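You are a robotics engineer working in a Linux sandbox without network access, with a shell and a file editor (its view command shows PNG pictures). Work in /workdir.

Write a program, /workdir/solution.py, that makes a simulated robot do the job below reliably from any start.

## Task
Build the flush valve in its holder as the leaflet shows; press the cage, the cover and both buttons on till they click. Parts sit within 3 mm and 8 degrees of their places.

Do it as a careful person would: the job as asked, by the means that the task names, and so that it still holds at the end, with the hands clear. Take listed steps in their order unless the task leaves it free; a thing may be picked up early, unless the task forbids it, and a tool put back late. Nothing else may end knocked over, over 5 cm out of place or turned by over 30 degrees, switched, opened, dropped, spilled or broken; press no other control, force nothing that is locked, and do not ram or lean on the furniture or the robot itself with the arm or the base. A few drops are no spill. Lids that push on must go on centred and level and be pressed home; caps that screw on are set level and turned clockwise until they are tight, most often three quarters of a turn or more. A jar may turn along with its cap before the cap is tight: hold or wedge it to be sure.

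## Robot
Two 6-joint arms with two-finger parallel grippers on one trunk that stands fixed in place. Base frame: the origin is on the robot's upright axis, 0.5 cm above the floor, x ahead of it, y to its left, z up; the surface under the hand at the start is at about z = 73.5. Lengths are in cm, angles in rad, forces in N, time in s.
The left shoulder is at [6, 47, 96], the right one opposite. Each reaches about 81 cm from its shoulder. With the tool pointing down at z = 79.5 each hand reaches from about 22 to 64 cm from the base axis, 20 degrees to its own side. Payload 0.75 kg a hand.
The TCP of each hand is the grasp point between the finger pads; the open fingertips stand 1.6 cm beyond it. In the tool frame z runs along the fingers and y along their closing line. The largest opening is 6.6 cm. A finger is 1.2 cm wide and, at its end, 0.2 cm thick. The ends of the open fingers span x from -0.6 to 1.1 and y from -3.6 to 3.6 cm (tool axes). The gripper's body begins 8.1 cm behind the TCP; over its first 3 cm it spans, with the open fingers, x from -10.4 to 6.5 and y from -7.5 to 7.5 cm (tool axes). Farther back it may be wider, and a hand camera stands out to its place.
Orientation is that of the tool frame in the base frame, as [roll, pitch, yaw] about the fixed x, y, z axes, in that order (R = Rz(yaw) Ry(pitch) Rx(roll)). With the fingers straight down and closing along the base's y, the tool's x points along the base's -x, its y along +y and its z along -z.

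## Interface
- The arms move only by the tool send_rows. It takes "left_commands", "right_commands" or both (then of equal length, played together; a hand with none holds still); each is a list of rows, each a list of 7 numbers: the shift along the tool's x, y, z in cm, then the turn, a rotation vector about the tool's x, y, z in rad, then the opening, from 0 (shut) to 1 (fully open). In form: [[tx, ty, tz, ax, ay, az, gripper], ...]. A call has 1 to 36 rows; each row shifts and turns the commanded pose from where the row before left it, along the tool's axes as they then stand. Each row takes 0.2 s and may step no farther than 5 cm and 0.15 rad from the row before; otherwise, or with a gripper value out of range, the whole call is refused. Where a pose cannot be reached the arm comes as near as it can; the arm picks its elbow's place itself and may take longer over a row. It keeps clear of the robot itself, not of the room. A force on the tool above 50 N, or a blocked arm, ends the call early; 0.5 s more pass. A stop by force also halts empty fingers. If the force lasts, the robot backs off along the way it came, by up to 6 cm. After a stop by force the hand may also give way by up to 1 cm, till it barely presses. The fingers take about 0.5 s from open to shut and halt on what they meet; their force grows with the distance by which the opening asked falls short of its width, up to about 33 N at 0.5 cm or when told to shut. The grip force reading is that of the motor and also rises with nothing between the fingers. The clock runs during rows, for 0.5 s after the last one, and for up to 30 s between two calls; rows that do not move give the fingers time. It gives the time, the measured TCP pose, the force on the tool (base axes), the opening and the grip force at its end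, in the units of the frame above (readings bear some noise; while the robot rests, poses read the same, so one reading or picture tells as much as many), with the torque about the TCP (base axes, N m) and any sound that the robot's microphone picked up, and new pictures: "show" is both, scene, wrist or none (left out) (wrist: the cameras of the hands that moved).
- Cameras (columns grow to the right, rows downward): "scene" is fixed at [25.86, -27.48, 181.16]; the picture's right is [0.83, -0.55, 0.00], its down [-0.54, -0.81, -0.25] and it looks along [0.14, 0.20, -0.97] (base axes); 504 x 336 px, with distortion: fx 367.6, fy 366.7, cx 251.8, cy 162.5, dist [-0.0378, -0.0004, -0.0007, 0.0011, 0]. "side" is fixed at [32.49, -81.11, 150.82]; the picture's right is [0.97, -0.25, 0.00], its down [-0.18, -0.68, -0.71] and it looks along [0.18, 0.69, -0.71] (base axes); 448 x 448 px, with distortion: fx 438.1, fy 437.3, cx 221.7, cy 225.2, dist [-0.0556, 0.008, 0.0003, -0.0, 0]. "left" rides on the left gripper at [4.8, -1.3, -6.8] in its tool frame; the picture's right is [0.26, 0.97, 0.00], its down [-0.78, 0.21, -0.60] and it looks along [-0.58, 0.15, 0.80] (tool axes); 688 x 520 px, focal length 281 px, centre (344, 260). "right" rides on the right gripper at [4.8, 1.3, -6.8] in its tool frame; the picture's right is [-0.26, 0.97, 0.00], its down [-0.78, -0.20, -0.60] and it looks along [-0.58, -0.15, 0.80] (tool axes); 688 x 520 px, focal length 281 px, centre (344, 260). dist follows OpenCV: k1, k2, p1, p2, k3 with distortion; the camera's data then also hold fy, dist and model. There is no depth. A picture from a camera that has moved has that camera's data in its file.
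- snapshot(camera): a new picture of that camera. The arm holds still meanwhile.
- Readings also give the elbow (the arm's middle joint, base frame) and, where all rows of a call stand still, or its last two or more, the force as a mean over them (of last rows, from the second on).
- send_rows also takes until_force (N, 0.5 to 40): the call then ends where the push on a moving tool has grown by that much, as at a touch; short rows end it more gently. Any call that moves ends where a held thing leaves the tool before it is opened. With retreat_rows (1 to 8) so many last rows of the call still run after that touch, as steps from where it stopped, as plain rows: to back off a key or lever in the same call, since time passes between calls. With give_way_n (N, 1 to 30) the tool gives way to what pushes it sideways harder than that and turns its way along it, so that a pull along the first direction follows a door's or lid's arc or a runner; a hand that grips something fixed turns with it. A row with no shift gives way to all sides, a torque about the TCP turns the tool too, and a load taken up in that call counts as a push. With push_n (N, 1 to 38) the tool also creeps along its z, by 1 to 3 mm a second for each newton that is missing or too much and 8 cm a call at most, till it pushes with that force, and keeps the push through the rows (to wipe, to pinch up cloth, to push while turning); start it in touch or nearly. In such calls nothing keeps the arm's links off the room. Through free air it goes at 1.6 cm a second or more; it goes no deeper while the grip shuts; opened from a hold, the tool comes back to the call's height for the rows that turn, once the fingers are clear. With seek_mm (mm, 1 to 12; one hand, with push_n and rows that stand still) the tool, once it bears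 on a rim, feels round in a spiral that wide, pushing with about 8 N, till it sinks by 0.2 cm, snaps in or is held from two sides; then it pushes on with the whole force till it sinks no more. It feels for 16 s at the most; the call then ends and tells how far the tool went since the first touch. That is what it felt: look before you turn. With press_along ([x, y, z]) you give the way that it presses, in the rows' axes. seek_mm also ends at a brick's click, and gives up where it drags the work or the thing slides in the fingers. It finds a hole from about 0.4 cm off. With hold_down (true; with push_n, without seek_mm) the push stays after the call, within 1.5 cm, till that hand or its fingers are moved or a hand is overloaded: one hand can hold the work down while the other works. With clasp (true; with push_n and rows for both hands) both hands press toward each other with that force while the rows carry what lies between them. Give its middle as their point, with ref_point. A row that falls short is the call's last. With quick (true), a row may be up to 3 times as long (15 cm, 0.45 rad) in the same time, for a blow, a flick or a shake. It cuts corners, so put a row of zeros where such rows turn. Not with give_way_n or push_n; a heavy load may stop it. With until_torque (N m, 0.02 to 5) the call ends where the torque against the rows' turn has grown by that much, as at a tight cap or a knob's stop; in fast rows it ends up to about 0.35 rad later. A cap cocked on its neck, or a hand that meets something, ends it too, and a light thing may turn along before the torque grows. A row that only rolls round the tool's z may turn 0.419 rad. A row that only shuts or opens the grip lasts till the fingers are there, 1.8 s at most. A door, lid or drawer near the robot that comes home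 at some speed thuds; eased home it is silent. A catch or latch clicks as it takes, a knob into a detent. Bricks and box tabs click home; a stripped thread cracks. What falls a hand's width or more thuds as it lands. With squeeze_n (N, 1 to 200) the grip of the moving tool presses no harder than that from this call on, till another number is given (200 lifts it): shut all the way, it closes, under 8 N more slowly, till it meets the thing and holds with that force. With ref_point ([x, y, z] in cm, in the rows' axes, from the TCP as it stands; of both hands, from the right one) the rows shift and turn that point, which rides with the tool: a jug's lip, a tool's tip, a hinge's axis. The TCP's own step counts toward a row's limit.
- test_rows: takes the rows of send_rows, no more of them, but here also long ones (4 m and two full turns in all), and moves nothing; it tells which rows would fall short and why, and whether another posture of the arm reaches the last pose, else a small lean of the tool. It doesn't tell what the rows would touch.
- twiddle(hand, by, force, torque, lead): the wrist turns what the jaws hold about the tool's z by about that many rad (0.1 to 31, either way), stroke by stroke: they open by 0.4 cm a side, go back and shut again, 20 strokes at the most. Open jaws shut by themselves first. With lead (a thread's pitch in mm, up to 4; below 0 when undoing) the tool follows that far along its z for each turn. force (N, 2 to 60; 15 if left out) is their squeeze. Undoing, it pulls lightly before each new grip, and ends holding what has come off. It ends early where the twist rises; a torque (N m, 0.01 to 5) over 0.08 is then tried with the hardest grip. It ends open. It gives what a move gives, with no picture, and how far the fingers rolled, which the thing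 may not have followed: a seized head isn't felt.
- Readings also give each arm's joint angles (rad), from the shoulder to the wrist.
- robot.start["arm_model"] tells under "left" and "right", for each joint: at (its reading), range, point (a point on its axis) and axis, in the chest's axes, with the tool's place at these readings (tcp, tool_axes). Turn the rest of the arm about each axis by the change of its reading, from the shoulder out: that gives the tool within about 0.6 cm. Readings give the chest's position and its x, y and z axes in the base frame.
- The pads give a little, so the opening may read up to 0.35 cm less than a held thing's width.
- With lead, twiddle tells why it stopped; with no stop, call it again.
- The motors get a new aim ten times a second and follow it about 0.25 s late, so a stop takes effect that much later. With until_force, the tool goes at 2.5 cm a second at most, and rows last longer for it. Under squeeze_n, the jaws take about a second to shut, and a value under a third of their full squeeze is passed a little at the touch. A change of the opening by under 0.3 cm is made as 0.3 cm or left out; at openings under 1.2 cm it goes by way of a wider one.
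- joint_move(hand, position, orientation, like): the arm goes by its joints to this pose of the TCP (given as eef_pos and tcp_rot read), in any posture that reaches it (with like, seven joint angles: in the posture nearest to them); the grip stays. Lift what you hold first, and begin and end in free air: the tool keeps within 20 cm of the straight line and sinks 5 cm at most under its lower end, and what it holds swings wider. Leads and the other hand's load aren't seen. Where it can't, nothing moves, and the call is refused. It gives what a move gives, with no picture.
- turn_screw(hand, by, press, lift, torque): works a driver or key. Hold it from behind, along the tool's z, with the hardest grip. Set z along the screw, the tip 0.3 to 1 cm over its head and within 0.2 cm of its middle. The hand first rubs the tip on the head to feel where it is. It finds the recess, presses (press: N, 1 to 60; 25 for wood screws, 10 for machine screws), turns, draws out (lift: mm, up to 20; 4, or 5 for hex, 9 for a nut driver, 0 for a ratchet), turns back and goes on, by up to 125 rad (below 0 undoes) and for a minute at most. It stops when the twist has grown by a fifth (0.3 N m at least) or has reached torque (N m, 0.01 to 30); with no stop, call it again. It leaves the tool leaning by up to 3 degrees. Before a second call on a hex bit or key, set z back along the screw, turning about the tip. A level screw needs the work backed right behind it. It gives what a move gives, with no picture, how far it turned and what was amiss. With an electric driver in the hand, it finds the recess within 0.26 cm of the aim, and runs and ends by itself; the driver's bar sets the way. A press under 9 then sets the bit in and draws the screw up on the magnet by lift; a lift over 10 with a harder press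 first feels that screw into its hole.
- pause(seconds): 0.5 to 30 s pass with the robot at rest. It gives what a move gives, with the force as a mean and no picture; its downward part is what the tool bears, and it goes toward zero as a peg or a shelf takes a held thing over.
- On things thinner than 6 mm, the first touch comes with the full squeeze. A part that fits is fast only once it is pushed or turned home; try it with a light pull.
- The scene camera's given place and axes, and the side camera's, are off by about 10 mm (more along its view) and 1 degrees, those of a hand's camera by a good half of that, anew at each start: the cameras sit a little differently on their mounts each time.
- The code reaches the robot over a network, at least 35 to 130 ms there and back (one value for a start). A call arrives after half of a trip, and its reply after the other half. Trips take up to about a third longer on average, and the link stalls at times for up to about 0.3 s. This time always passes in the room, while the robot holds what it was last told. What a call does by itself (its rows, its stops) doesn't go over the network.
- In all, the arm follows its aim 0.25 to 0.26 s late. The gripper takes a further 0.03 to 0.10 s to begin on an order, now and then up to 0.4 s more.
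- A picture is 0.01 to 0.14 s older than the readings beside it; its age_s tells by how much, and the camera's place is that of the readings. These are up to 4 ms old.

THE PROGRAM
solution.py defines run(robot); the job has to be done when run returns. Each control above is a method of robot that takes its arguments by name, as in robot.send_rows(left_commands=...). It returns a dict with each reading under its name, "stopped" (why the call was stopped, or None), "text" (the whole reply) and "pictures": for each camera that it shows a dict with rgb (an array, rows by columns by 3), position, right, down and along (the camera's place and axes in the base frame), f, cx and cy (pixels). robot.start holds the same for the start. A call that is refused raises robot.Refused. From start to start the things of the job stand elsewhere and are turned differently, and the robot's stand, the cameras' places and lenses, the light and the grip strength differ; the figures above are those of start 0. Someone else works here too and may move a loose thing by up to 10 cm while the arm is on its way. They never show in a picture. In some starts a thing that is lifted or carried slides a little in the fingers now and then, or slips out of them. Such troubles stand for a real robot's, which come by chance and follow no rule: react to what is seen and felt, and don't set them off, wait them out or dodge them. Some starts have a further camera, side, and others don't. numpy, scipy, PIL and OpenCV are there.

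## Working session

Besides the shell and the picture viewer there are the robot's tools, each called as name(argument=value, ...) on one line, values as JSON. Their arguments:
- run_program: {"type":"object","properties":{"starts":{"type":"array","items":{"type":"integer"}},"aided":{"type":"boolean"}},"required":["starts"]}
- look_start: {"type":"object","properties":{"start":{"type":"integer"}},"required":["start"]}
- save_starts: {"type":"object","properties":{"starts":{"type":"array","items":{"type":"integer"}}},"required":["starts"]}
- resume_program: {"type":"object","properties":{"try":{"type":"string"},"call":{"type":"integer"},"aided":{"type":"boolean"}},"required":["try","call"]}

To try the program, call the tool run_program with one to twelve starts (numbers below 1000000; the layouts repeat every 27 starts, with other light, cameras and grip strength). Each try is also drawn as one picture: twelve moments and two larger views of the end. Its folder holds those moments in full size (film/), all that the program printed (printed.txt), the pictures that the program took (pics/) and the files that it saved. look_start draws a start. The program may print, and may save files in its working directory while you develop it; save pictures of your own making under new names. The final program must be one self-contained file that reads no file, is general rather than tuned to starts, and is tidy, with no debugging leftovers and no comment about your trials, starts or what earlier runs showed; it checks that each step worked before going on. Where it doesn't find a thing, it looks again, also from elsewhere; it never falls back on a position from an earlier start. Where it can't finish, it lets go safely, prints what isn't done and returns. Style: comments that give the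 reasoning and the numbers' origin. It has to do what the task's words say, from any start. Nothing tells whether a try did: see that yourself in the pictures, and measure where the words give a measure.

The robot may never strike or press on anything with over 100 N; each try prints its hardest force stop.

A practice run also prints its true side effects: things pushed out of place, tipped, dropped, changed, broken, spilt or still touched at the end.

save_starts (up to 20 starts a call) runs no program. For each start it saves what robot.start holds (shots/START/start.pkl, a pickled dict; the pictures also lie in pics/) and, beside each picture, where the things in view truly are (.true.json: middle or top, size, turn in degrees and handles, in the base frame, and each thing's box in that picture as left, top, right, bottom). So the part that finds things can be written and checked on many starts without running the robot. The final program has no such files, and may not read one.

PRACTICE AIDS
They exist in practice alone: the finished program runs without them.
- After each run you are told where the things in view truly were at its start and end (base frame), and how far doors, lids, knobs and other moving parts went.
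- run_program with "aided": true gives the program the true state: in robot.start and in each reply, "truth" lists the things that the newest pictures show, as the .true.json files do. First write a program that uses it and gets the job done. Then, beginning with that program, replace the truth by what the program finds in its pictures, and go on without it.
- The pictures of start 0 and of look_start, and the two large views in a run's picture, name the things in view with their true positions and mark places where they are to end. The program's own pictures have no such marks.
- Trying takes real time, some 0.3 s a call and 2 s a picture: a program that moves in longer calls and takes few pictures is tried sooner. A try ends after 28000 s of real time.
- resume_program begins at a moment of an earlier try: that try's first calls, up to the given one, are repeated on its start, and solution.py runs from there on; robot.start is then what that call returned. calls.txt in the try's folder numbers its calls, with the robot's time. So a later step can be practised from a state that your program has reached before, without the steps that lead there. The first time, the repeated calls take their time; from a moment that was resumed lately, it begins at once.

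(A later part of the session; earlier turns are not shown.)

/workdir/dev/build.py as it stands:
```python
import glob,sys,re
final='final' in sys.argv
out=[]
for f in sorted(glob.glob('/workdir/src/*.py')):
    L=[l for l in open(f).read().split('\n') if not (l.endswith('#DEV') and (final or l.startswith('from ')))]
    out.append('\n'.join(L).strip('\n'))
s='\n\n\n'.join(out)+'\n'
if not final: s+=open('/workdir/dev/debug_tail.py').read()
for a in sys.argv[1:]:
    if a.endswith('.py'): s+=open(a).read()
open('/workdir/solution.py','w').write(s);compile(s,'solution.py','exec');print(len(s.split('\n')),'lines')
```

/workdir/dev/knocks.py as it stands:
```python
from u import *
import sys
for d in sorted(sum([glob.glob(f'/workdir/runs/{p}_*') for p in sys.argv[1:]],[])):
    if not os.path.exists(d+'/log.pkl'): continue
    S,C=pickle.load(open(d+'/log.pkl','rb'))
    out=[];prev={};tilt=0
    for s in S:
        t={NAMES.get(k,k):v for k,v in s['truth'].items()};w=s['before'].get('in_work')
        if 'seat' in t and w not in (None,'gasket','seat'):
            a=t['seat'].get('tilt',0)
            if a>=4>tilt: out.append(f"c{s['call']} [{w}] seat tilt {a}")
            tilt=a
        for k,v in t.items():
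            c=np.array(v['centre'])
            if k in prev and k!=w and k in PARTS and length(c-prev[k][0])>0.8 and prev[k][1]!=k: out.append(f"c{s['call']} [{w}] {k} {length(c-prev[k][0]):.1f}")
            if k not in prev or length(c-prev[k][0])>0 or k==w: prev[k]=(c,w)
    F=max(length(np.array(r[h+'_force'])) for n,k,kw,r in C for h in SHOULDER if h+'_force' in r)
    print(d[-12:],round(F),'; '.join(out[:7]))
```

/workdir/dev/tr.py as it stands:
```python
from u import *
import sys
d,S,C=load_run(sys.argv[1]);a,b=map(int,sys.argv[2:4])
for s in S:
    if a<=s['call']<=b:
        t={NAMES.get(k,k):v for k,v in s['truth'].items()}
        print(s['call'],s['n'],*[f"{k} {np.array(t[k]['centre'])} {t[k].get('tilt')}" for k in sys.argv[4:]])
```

```bash
cd /workdir && ls && ls dev bak src && wc -l src/*.py && ls -d */ | head -20
```

```text
bak
dev
pics
runs
shots
solution.py
src
start0
bak:
final_030.py
final_036.py
src_011
src_015
src_016
src_018
src_020
src_022
src_023
src_024
src_026
src_027
src_030
src_033
src_034
src_035
src_036
src_037
src_038
src_039
src_040
src_045

dev:
at.py
ba.py
ba1.py
ba2.py
ba3.pkl
ba3.py
bafit.py
build.py
cal.py
clicks.py
debug_tail.py
ed.py
ends.py
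entry.py
fing.py
gaps.py
kin0.pkl
kin1.pkl
kin1.py
kin2.py
kin3.py
kin4.pkl
kin7.pkl
knocks.py
lean.py
lg
lifted.py
lint.py
mask.pkl
models.py
mont.py
oor.py
outs.py
outs2.py
pipez.py
prev.py
pulls.py
py
refit.py
replay.py
rounds.py
servo.py
skid.py
slide.py
slide2.py
slips.py
stats.py
stiff.py
sv.py
syn.py
tcal.py
tmark.py
tplan.py
tr
tr.py
trec.py
tright.py
tspot.py
u.py
v1.py
why.py
x_base.py
x_cal.py
x_deaf.py
x_dither.py
x_drop.py
x_drop2.py
x_lean.py
x_pipe.py
x_press.py
x_press2.py
x_probe.py
x_short.py
x_shove.py
x_until.py
zoom.py

src:
a_math.py
b_shape.py
c_view.py
d_robot.py
e_parts.py
f_world.py
g_sight.py
h_plan.py
i_arm.py
j_scout.py
k_fit.py
l_job.py
   129 src/a_math.py
   167 src/b_shape.py
   208 src/c_view.py
   118 src/d_robot.py
   190 src/e_parts.py
   159 src/f_world.py
   376 src/g_sight.py
   362 src/h_plan.py
   241 src/i_arm.py
    82 src/j_scout.py
   275 src/k_fit.py
   337 src/l_job.py
  2644 total
bak/
dev/
pics/
runs/
shots/
src/
start0/
```

```bash
cd /workdir && dev/py dev/knocks.py 046 2>&1 | tail -40
```

```text
046_start444 28 c360 [pipe] tube 0.8; c360 [pipe] green float 0.8; c360 [pipe] blue float 0.8; c360 [pipe] cage 0.8; c367 [pipe] tube 0.9; c367 [pipe] green float 0.9; c367 [pipe] blue float 0.9
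046_start445 25 
046_start446 28 
046_start447 21 
046_start448 26 c397 [pipe] seat tilt 5; c397 [pipe] seat 1.0; c397 [pipe] tube 0.9; c397 [pipe] green float 0.8; c397 [pipe] blue float 0.9; c407 [pipe] seat 1.0; c407 [pipe] tube 0.9
046_start449 23 
046_start450 28 
046_start451 26 c360 [pipe] seat tilt 5; c360 [pipe] seat 1.0; c360 [pipe] seal 0.9; c360 [pipe] tube 1.0; c360 [pipe] green float 0.9; c360 [pipe] blue float 1.0; c360 [pipe] cage 1.0
046_start452 42 
046_start453 25 
046_start454 33 c486 [pipe] seat tilt 4; c486 [pipe] seat 1.0; c486 [pipe] seal 0.8; c486 [pipe] tube 0.8; c486 [pipe] green float 0.9; c486 [pipe] blue float 0.9; c486 [pipe] cage 0.9
046_start455 28 c57 [gasket] big button 9.2; c70 [gasket] big button 3.2; c73 [gasket] big button 29.4; c80 [seat] big button 3.9
```

```bash
cd /workdir && python3 dev/build.py && W=140 dev/lg 046_start446 0 2000 2>/dev/null | grep -n -i -E "cover|far|slip|again|not" | head -40; ls runs | tail -15
```

```text
2685 lines
4:0 found [('small button', 1.22), ('cover', 1.08)] missing 7 54.05
108:91 #60 l 3 seat:0.74/0.4 gasket:0.37/2.6 cover:0.40/1.4
116:99 #64 l 8 cover:0.38/0.9
383:386 == cover
384:386 plan cover left tilt 40 stops 0 costs 0.06 1.83
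390:398 #152 l 2 cover:0.77/0.7
391:401 #153 l 8 cover:0.71/0.2
392:402 #154 r 6 cover:0.60/2.6
396:405 #155 l 7 cover:0.70/0.4
397:406 #156 r 6 cover:0.69/1.4
401:413 #157 l 8 cover:0.68/0.3
402:414 #158 r 6 cover:0.66/0.9
406:417 #159 l 7 cover:0.66/0.6
407:418 #160 r 6 cover:0.68/1.2
414:428 #161 l 6 cover:0.43/1.0
417:429 #162 r 5 cover:0.65/1.2
419:431 #163 l 6 cover:0.64/1.3
420:432 #164 r 6 cover:0.67/0.8
426:437 #165 l 5 cover:0.39/2.1
429:438 #166 r 5 cover:0.59/0.5
431:440 #167 l 6 cover:0.63/0.7 pipe:0.39/2.0
432:441 #168 r 4 seat:0.35/1.8 cover:0.58/1.0 cage:0.36/1.9
438:448 #169 l 7 cover:0.37/3.0 small button:0.32/1.2
441:449 #170 r 5 cover:0.60/1.4
443:449 SETBACK cover it has turned too far in the fingers
444:453 #171 l 8 cover:0.42/4.3
445:454 #172 r 4 cover:0.35/2.8
448:454 plan press cover 0 15.00 [0.6 1.4]
045_start441
045_start442
045_start443
046_start444
046_start445
046_start446
046_start447
046_start448
046_start449
046_start450
046_start451
046_start452
046_start453
046_start454
046_start455
```

```bash
cd /workdir && cat src/l_job.py
```

```text
from k_fit import *  #DEV


# ---------------------------------------------------------------------------
# The job: fetch, fit, check; after a setback, look afresh and go on.
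# ---------------------------------------------------------------------------
class Lost(Exception):
    """The job can't go on."""


class Job:
    def __init__(self, robot):
        self.robot, self.world = robot, World()
        self.planner = Planner(self.world)
        self.arms = {}
        for side in SHOULDER:
            self.arms[side] = Arm(robot, self.planner, self.arms, side)
        self.scout = Scout(self.world, self.planner, self.arms)
        self.fitted, self.tried = set(), set()

    def sits_right(self, part, leeway=1):
        """The task allows 3 mm and 8 degrees; a little of that is kept for the measurement."""
        if self.world.parent[part.name] != part.carrier or part.clicks and part.name not in self.world.clicked:
            return False
        error = misfit(self.world, part)
        return length(error[:3]) < 0.27 * leeway and length(error[3:]) < 7 * DEG * leeway

    def wants_push(self, part):
        """Whether a part that can be pressed from above stands square in its last lead-in."""
        if not part.top or self.world.parent[part.name] != part.carrier:
            return False
        error, entry = misfit(self.world, part), part.entries[-1] * self.world.scale
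        return length(error[:2]) < 0.4 and error[2] < entry - 0.25 and length(error[3:]) < 8 * DEG

    def locate(self, part):
        """Finds a part if it is missing, and sees to what it may have upset."""
        world = self.world
        if not self.scout.find({part.name}):
            if part.name == world.in_work:
                self.seek_on_valve(part)
            raise Lost("it is nowhere to be seen") if part.name in world.missing else Setback("it is on the valve")
        if part.guide and part.name in self.tried and length(misfit(world, part)[:2]) > 2 * OVER_PLACE:
            # It has fallen off the valve, or was taken off again; the part that it met may have gone along.
            self.tried.remove(part.name)
            self.seek_on_valve(PARTS[part.guide])
            if not self.complete(PARTS[part.guide]):
                raise Lost(f"the {part.guide} is out of its place")
            world.in_work = part.name

    def approach(self, part):
        """Plans a grip and brings the open hand before the part, until a close look agrees with the plan."""
        world, planner = self.world, self.planner
        for _ in range(6):
            self.locate(part)
            move = planner.next_move(part)
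            if move is None:
                for arm, T in self.scout.closer(world.pose(part.name)[:3, 3], 20):
                    arm.move_to(T)
                    arm.look(search=True).confirm(part)
                raise Setback("no grip reaches it")
            arm, before = self.arms[move.side], world.pose(part.name)
            arm.opening = planner.opening(move.kind.half_widths[move.grip]) / WIDEST
            if not arm.try_move(backed_off(before @ planner.grips(move.kind)[move.grip], 1.2)):
                # Either end of the way may be the tight one.
                planner.shun(move)
                arm.back_off(0.5)
                raise Setback("the way to it is blocked")
            arm.look(search=True).confirm(part)
            change = offset(before, part.turned_like(world.pose(part.name), before))
            if part.name not in world.missing and length(change * (1, 1, 1, 5, 5, 5)) < 1.2:
                return arm, move
            note("moved", part.name in world.missing, change)  #DEV
        raise Setback("it doesn't show clearly")

    def pick(self, arm, part, move):
        world = self.world
        hold, width = self.planner.grips(move.kind)[move.grip], 2 * move.kind.half_widths[move.grip] * world.scale
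        start = world.pose(part.name)

        def target():
            tool = part.turned_like(world.pose(part.name), start) @ hold
            return raised(tool, max(0.15 - lowest(tool, hand_shapes(arm.gap)[0].corners).min(), 0))

        arm.slide(backed_off(target(), 0.45), 1.5)
        arm.settle(backed_off(target(), 0.4), within=0.2)
        arm.slide(target(), 0.6)
        if arm.look().fits[part.name].merit < 0.4:
            arm.sight.confirm(part)
        if part.name in world.missing or length(offset(arm.pose, target())) > 1:
            arm.back_off()
            raise Setback("it isn't between the fingers")
        arm.settle(target(), within=0.12)
        # 200 lifts the limit. Rubber is held lightly, so that it stays round; a wide disc folds at about 8 N.
        arm.shut(200 if not part.rubber else 10 if width < 3 else 3)
        note("gap", arm.gap, "expected", width, arm.reply[arm.side + "_gripper_force"])  #DEV
        # The pads give by up to 3.5 mm. A part that is taken askew turns toward the pads.
        if not (width / 4 if move.kind.askew[move.grip] else width - 0.5) < arm.gap < width + 0.3:
            arm.set_gap(width + SPARE)
            arm.back_off()
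            world.missing.add(part.name)
            raise Setback("the fingers missed it")
        # Closing has brought it to the middle between the pads, and square to them.
        held = inverse(arm.pose) @ part.turned_like(world.pose(part.name), start)
        point = apply(held @ hold, PAD)
        across = unit(held[:3, :2] @ (hold[:2, 1] if part.boxy else held[1, :2]))
        held = frame((0, -point[1], 0)) @ about(point, swing(across, (0, 1, 0))) @ held
        world.put(part.name, held, np.zeros((6, 6)), arm.side)
        world.handled.add(part.name)

    def set_down(self, arm, part, T=None):
        """Puts a held part on the table, at the pose T or wherever it is left most upright."""
        world = self.world
        T = self.planner.refuge(arm.side, part) if T is None else T
        if T is None:
            raise Setback("there is no room to put it down")
        arm.move_to(raised(T, 4) @ inverse(world.value[part.name]))
        arm.check_hold(0.1, 2 * DEG)
        tool = part.turned_like(T, world.pose(part.name)) @ inverse(world.value[part.name])
        arm.slide(raised(tool, 0.7))
        arm.settle(raised(tool, 0.5), within=0.2)
        arm.slide(raised(tool, -0.1), 0.3, push=1)
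        arm.let_go(None)
        if not part.at_rest(T):
            # It was let go leaning, and has tipped onto one face or another.
            return self.write_off(part.name)
        T = part.resting(T[:3, :3], apply(T, part.shape.middle * world.scale), world.scale)
        world.put(part.name, T, world.footing(part, T, 0.4, 6 * DEG))

    def write_off(self, name):
        self.world.hand_over(name, None)
        self.world.missing.add(name)
        self.world.clicked.discard(name)

    def spot_on_valve(self, part):
        """Looks for a part that was let go over its place; it may have slid down, tipped or fallen off."""
        world, name = self.world, part.name
        last, entry = world.value[name], part.entries[0] * world.scale
        T = inverse(world.pose(part.carrier)) @ part.turned_like(place_of(world, part), world.pose(name))
        doubt = spread((0.08, 0.08, 0.2), (2 * DEG, 2 * DEG, 3 * DEG))
        world.put(name, last, doubt, part.carrier)
        jostle(world)
        sights = [arm.look() for arm in self.arms.values()]
        slid = [last, *(T @ frame(np.outer(np.arange(0, entry + 0.4, 0.4), UP)))]
        ways = rot_z(np.arange(12) * 30 * DEG)[:, 0]
        askew = [T @ frame(entry * UP + shift * way, turn(tilt * DEG * way))
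                 for shift, tilt in ((0, 12), (0, 24), (0, 36), (1, 0), (2, 0)) for way in ways]
        # The whole valve can lean by up to 10 degrees, on the rim of its flange.
        askew += [about(4 * np.cross(way, UP) + FLANGE, turn(tilt * DEG * way)) @ T for tilt in (5, 10) for way in ways]
        merit = max(sight.fits[name].merit for sight in sights)
        for poses, doubt in ((slid, 4 * doubt), (askew, spread(0.5, 7 * DEG))):
            if merit < 0.6 or poses is slid and not (self.sits_right(part) or self.wants_push(part)):
                fits = [[s.guess(name, P, doubt, s.solids({name}), part.carrier) for s in sights] for P in poses]
                merits = np.array([[fit.merit for fit in pair] for pair in fits])
                note("choose", merits.max(1) * 10)  #DEV
                # The clearer view counts double. Without a click, the part has most likely stayed where it was.
                scores = merits.sum(1) + merits.max(1)
                scores[0] += 0.25 * (poses is slid and name not in world.clicked)
                k, best = scores.argmax(), merits[scores.argmax()].argmax()
                if poses is slid or merits[k, best] > merit:
                    merit = merits[k, best]
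                    world.put(name, poses[k] @ nudge(fits[k][best].step), doubt, part.carrier)
                    for sight in (sights[best], sights[1 - best]):
                        sight.follow(name)
        check_axis(world, part, sights)
        note("placed", np.array([s.fits[name].merit * 10 for s in sights]), misfit(world, part) / np.repeat([.1, DEG], 3))  #DEV
        # The dark holder's empty recess passes for the black gasket with a merit of up to 0.56.
        if merit < (0.4 if name in world.clicked else 0.58 if name == "gasket" else 0.5):
            self.write_off(name)

    def watch(self, point):
        """Turns both hands' cameras on a point of the valve; gives the arms that got there."""
        arms = []
        for arm in self.arms.values():
            post = self.planner.vantage(arm.side, point, BESIDE_FINGERS, (20, 24, 28), (30, 20, 40),
                                        [other.pose for other in arms])
            arm.opening = 1.0
            # The first arm sends the second one back, which then comes to its post from its own side.
            if post is not None and arm.try_move(post, margin=0 if arms else np.inf):
                arms.append(arm)
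        return arms

    def seek_on_valve(self, part):
        world, place = self.world, place_of(self.world, part)
        self.watch(apply(place, part.shape.middle))
        if world.loose(part.name):
            world.put(part.name, inverse(world.pose(part.carrier)) @ place, np.zeros((6, 6)), part.carrier)
        world.missing.discard(part.name)
        self.spot_on_valve(part)

    def press(self, part):
        move = self.planner.next_press(part)
        if move is None:
            raise Setback("no hand reaches its top")
        # Should another press be needed, it comes from another side.
        self.planner.shun(move)
        Fitting(self.arms[move.side], part, move).run_from_above()
        self.spot_on_valve(part)

    def advance(self, part):
        """Takes a part once, and fits it or sets it down for a better grip."""
        arm, move = self.approach(part)
        try:
            self.pick(arm, part, move)
        except Setback:
            self.planner.shun(move)
            raise
        if not move.threaded:
            arm.slide(raised(arm.pose, 3.5))
        arm.check_hold(0.12, 3 * DEG)
        if not move.final:
            return self.set_down(arm, part, move.end)
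        self.tried.add(part.name)
        Fitting(arm, part, move).run()
        arm.let_go(part.carrier)
        self.spot_on_valve(part)

    def recover(self):
        """Empties both hands: what is on its way in stays there, anything else goes back on the table."""
        world = self.world
        for arm in self.arms.values():
            if arm.held:
                part = PARTS[arm.held]
                error = misfit(world, part)
                astray = length(error[:2]) if part.name == world.in_work else np.inf
                above = error[2] > part.entries[0] * world.scale - part.bite + 0.15
                if arm.gripping and (astray > OVER_PLACE or above) and part.name not in world.clicked:
                    with contextlib.suppress(Blocked):
                        arm.slide(raised(arm.pose, 2))
                    self.set_down(arm, part)
                elif astray < 3 * OVER_PLACE:    # A hand that slips off a part skids on by some centimetres.
                    arm.let_go(part.carrier)
                    self.spot_on_valve(part)
                else:
                    arm.let_go(None)
                    self.write_off(part.name)

    def fetch_early(self, part):
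        """Brings a part out from behind the holder, if the valve is going to bar the way to it."""
        for _ in range(5):
            try:
                self.recover()
                if part.name in self.world.handled:
                    self.scout.find({part.name})
                if part.name not in self.world.things or not self.planner.shadowed(part):
                    return
                note("== early", part.name)  #DEV
                self.advance(part)
            except Lost:
                return
            except Exception as setback:
                print(f"{part.name}: {setback}")
                if not isinstance(setback, Setback): note(traceback.format_exc())  #DEV
                note("SETBACK", part.name, setback)  #DEV

    def complete(self, part):
        """Works on one part until it sits right; tells whether it does."""
        self.world.in_work = part.name
        self.fitted.discard(part.name)
        note("==", part.name)  #DEV
        presses = 0
        for tries_left in range(16, -1, -1):
            try:
                self.recover()
                if part.name in self.world.missing and not self.world.loose(part.name):
                    self.seek_on_valve(part)
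                if self.sits_right(part):
                    self.fitted.add(part.name)
                    return True
                if part.clicks and self.sits_right(part, leeway=2):
                    # What has clicked is locked, and must not be forced.
                    print(f"{part.name}: it seems to have locked a little off its place")
                    return True
                # If three presses from above don't help, it is taken and squared up again.
                presses = (presses + 1) % 4 if self.wants_push(part) else 0
                if tries_left:
                    (self.press if presses else self.advance)(part)
            except Lost as reason:
                print(f"{part.name}: {reason}")
                return False
            except Exception as setback:    # Whatever the trouble, a fresh look is the way on.
                print(f"{part.name}: {setback}")
                if not isinstance(setback, Setback): note(traceback.format_exc())  #DEV
                note("SETBACK", part.name, setback)  #DEV
        return False

    def inspect(self, parts):
        """A last look from either side at parts that are still in the open and may have been nudged."""
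        world = self.world
        for part in parts:
            world.loosen(part.name, spread(0.05, DEG))
        sights = [arm.look() for arm in self.watch(world.pose("cover")[:3, 3])]
        for name in (part.name for part in parts):
            fits = [sight.fits[name] for sight in sights if sight.fits[name].amount > 40]
            note("inspect", name, np.array([fit.merit * 10 for fit in fits]), misfit(world, PARTS[name]) / np.repeat([.1, DEG], 3))  #DEV
            if fits and max(fit.support for fit in fits) < 0.3:
                self.write_off(name)

    def build(self):
        self.scout.survey(self.robot.start)
        self.scout.find(set(PARTS))
        if "holder" in self.world.missing:
            raise Lost("the holder is nowhere to be seen")
        for k, part in enumerate(STEPS):
            # Only these parts add much to the valve's height or width.
            if part.name in ("seat", "cage", "pipe"):
                for later in STEPS[k + 1:]:
                    self.fetch_early(later)
            if not self.complete(part):
                return
        # The funnel and the buttons are the only parts that nothing holds down.
        self.inspect(STEPS[-3:])
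        for part in STEPS[-3:]:
            self.complete(part)

    def finish(self):
        """Puts down whatever is held and draws both hands back; one may first have to make room for another."""
        steps = [self.recover] + [arm.park for arm in self.arms.values()]
        for _ in range(3):
            done = 0
            for step in steps:
                    step()
                    done += 1
            if done == len(steps):
                return


def run(robot):
    job = Job(robot)
    try:
        job.build()
    except Exception as reason:    # The hands must be emptied and drawn back whatever went wrong.
        print(f"Stopped: {reason}")
    finally:
        job.finish()
    left = [part.name for part in STEPS if part.name not in job.fitted]
    print("Not fitted: " + ", ".join(left) if left else "The valve is built.")
```

```bash
cd /workdir && W=140 dev/lg 046_start455 0 110 2>/dev/null | head -90; dev/py dev/tr.py 046_start455 40 90 "big button"
```

```text
0 #0 l 1
0 found [('blue float', 1.23), ('gasket', 1.08), ('big button', 1.25), ('cover', 1.09), ('seal', 1.19), ('cage', 1.14)] missing 7 79.51
0 #1 r 3
0 found [('pipe', 1.2), ('small button', 1.09), ('funnel', 1.08)] missing 4 41.96
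1 aim [0. 0. 0.1 -0.3 0. 0.4]
2 #2 l 6
2 found [('tube', 1.29), ('holder', 1.1), ('green float', 1.19)] missing {'seat'} 32.00
3 aim [-0.1 0.1 0.1 0.1 0.1 -0.3]
4 #3 r 11
5 aim [0. -0.2 0. -0.2 -0.1 -0.5]
6 #4 l 7
6 found [('seat', 1.11)] missing set() 28.57
7 aim [-0.2 -0.1 0.2 0.7 -0.3 0. ]
8 #5 r 5
10 #6 l 11
12 #7 r 9
14 #8 l 10
16 #9 r 6
16 #10 l 9
16 #11 r 11
16 #12 l 8
16 #13 r 5
16 #14 l 11
16 #15 r 9
16 #16 l 10
16 #17 r 6
16 #18 l 10
16 #19 r 7
16 #20 l 9
16 #21 r 11
16 #22 l 8
16 #23 r 5
16 #24 l 11
16 #25 r 9
16 #26 l 10
16 #27 r 6
16 #28 l 10
16 #29 r 7
16 == gasket
16 plan gasket left tilt 0 stops 0 costs 0.00 1.24
18 #30 l 5 big button:0.21/0.2
19 settle 0 [0.4 -1.1 -3.5] [0.2 0. -0.1] drift [-0.1 -0.2 -0. 0.1 0.2 -0. ]
21 #31 l 3
22 settle 1 [0.6 0.5 1.8] [-0.1 0.3 0.1] drift [-0.1 -0.4 0. 0.5 0.1 -0.1]
23 gap 0.66 expected 0.76 22.80
25 #32 l 4 gasket:0.82/0.8
26 travel room 1.16 3.57 1.16
28 #33 l 4 gasket:0.70/0.2
29 #34 r 9 gasket:0.72/1.7
29 error [-0.4 -0.4 29.8 0.2 -0.1 0. ] [0.1 -0.4 30.8 -0.6 -0.3 -0. ]
30 sink 0 [-0.5 -0.2 22.7 -0.3 0. 0. ] [0.7, -1.1, 1.2] 0.66
31 sink 0 [-0.9 -0. 14.6 -0.1 0.1 0. ] [0.9, -0.5, 1.5] 0.66
32 sink 0 [-1.1 0.5 11.4 -0.1 0.1 0. ] [-0.4, -1.3, 2.1] 0.66
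33 #35 l 4 gasket:0.70/1.1
34 #36 r 9 gasket:0.73/0.9
34 error [-1.1 0.5 11.4 -0.1 0.1 0. ] [-1.1 0.5 11.9 0.4 -0.2 0. ]
38 settle 3 [-1.1 0.1 0.2] [0. 0. -0.] drift [-0.1 -0.6 0.3 0.6 -0.1 -0.3]
39 sink 0 [0.2 -0.1 1.1 -0.1 0.5 0. ] [-0.6, 1.0, 1.6] 0.66
41 #37 l 3 gasket:0.61/0.8
42 #38 r 9 gasket:0.75/0.8
42 error [0.4 -0.8 0.4 -0.2 0.3 0. ] [0.9 -0.1 0.6 0.9 0.4 -0. ]
45 #39 l 3 gasket:0.69/0.4
46 #40 r 9 gasket:0.77/1.0
46 error [0.4 -1. -0.3 -0.2 0.2 0. ] [0.5 -0.8 0. -0.3 -0.1 -0. ]
50 #41 l 6
51 #42 r 9
51 choose [7.4 7.4 7.4]
51 placed [5.7 7.4] [0.8 -0.8 -0.1 1.4 -0.4 0. ]
51 == early big button
51 plan big button 0 askew 0 200.00 tilt 40.00 [5.8 inf inf]
54 #43 l 4
55 settle 0 [1.2 -0.9 -3.8] [0.1 -0.1 -0.3] drift [0. -0.1 0.2 0.1 0.1 0.1]
57 #44 l 1 big button:0.24/1.2
58 SETBACK big button it isn't between the fingers
58 == early big button
60 #45 l 5 big button:0.18/0.4
60 found [('big button', 1.18)] missing set() 2.74
60 plan big button right tilt -40 stops 1 costs 6.42 2.99
61 travel room 1.25 9.00 1.25
63 #46 r 8
64 settle 0 [1.3 0.8 -2.5] [-0. 0.1 0.1] drift [0.1 -0.1 0.2 -0.3 0.6 0.3]
66 #47 r 3
67 settle 1 [-0.2 0.2 -0.2] [0.2 0.1 0.1] drift [0. -0.1 0.4 -0.3 0.3 0.2]
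68 gap 2.17 expected 2.19 28.30
70 #48 r 3 big button:0.65/1.1 green float:0.39/0.5
70 in hand change [0.3 0.2 -0.2 0.8 -1.3 0.4] 2.17
70 travel room 0.85 0.85 4.00
73 #49 r 1 big button:0.66/2.0
73 in hand change [-0.3 0.1 -1.5 2.1 0.3 -0.3] 2.17
74 settle 0 [0.8 0.7 -0.8] [-0.1 0.1 0. ] drift [0. -0.4 0.2 -0.4 -0. 0.2]
41 37 big button [64.5  5.8 74.9] 0
42 38 big button [64.5  5.8 74.9] 0
45 39 big button [64.5  5.8 74.9] 0
46 40 big button [64.5  5.8 74.9] 0
50 41 big button [64.5  5.8 74.9] 0
51 42 big button [64.5  5.8 74.9] 0
54 43 big button [64.5  5.8 74.9] 0
57 44 big button [59.8 -2.1 74.9] 0
60 45 big button [59.8 -2.1 74.9] 0
63 46 big button [59.8 -2.1 74.9] 0
66 47 big button [59.8 -2.1 74.9] 0
70 48 big button [59.7 -2.2 78.1] 0
73 49 big button [ 32.1 -12.2  78.8] 1
80 50 big button [ 32.5 -12.2  74.9] 0
83 51 big button [ 32.5 -12.2  74.9] 0
86 52 big button [ 32.5 -12.2  74.9] 0
89 53 big button [ 32.5 -12.2  74.9] 0
90 54 big button [ 32.5 -12.2  74.9] 0
```

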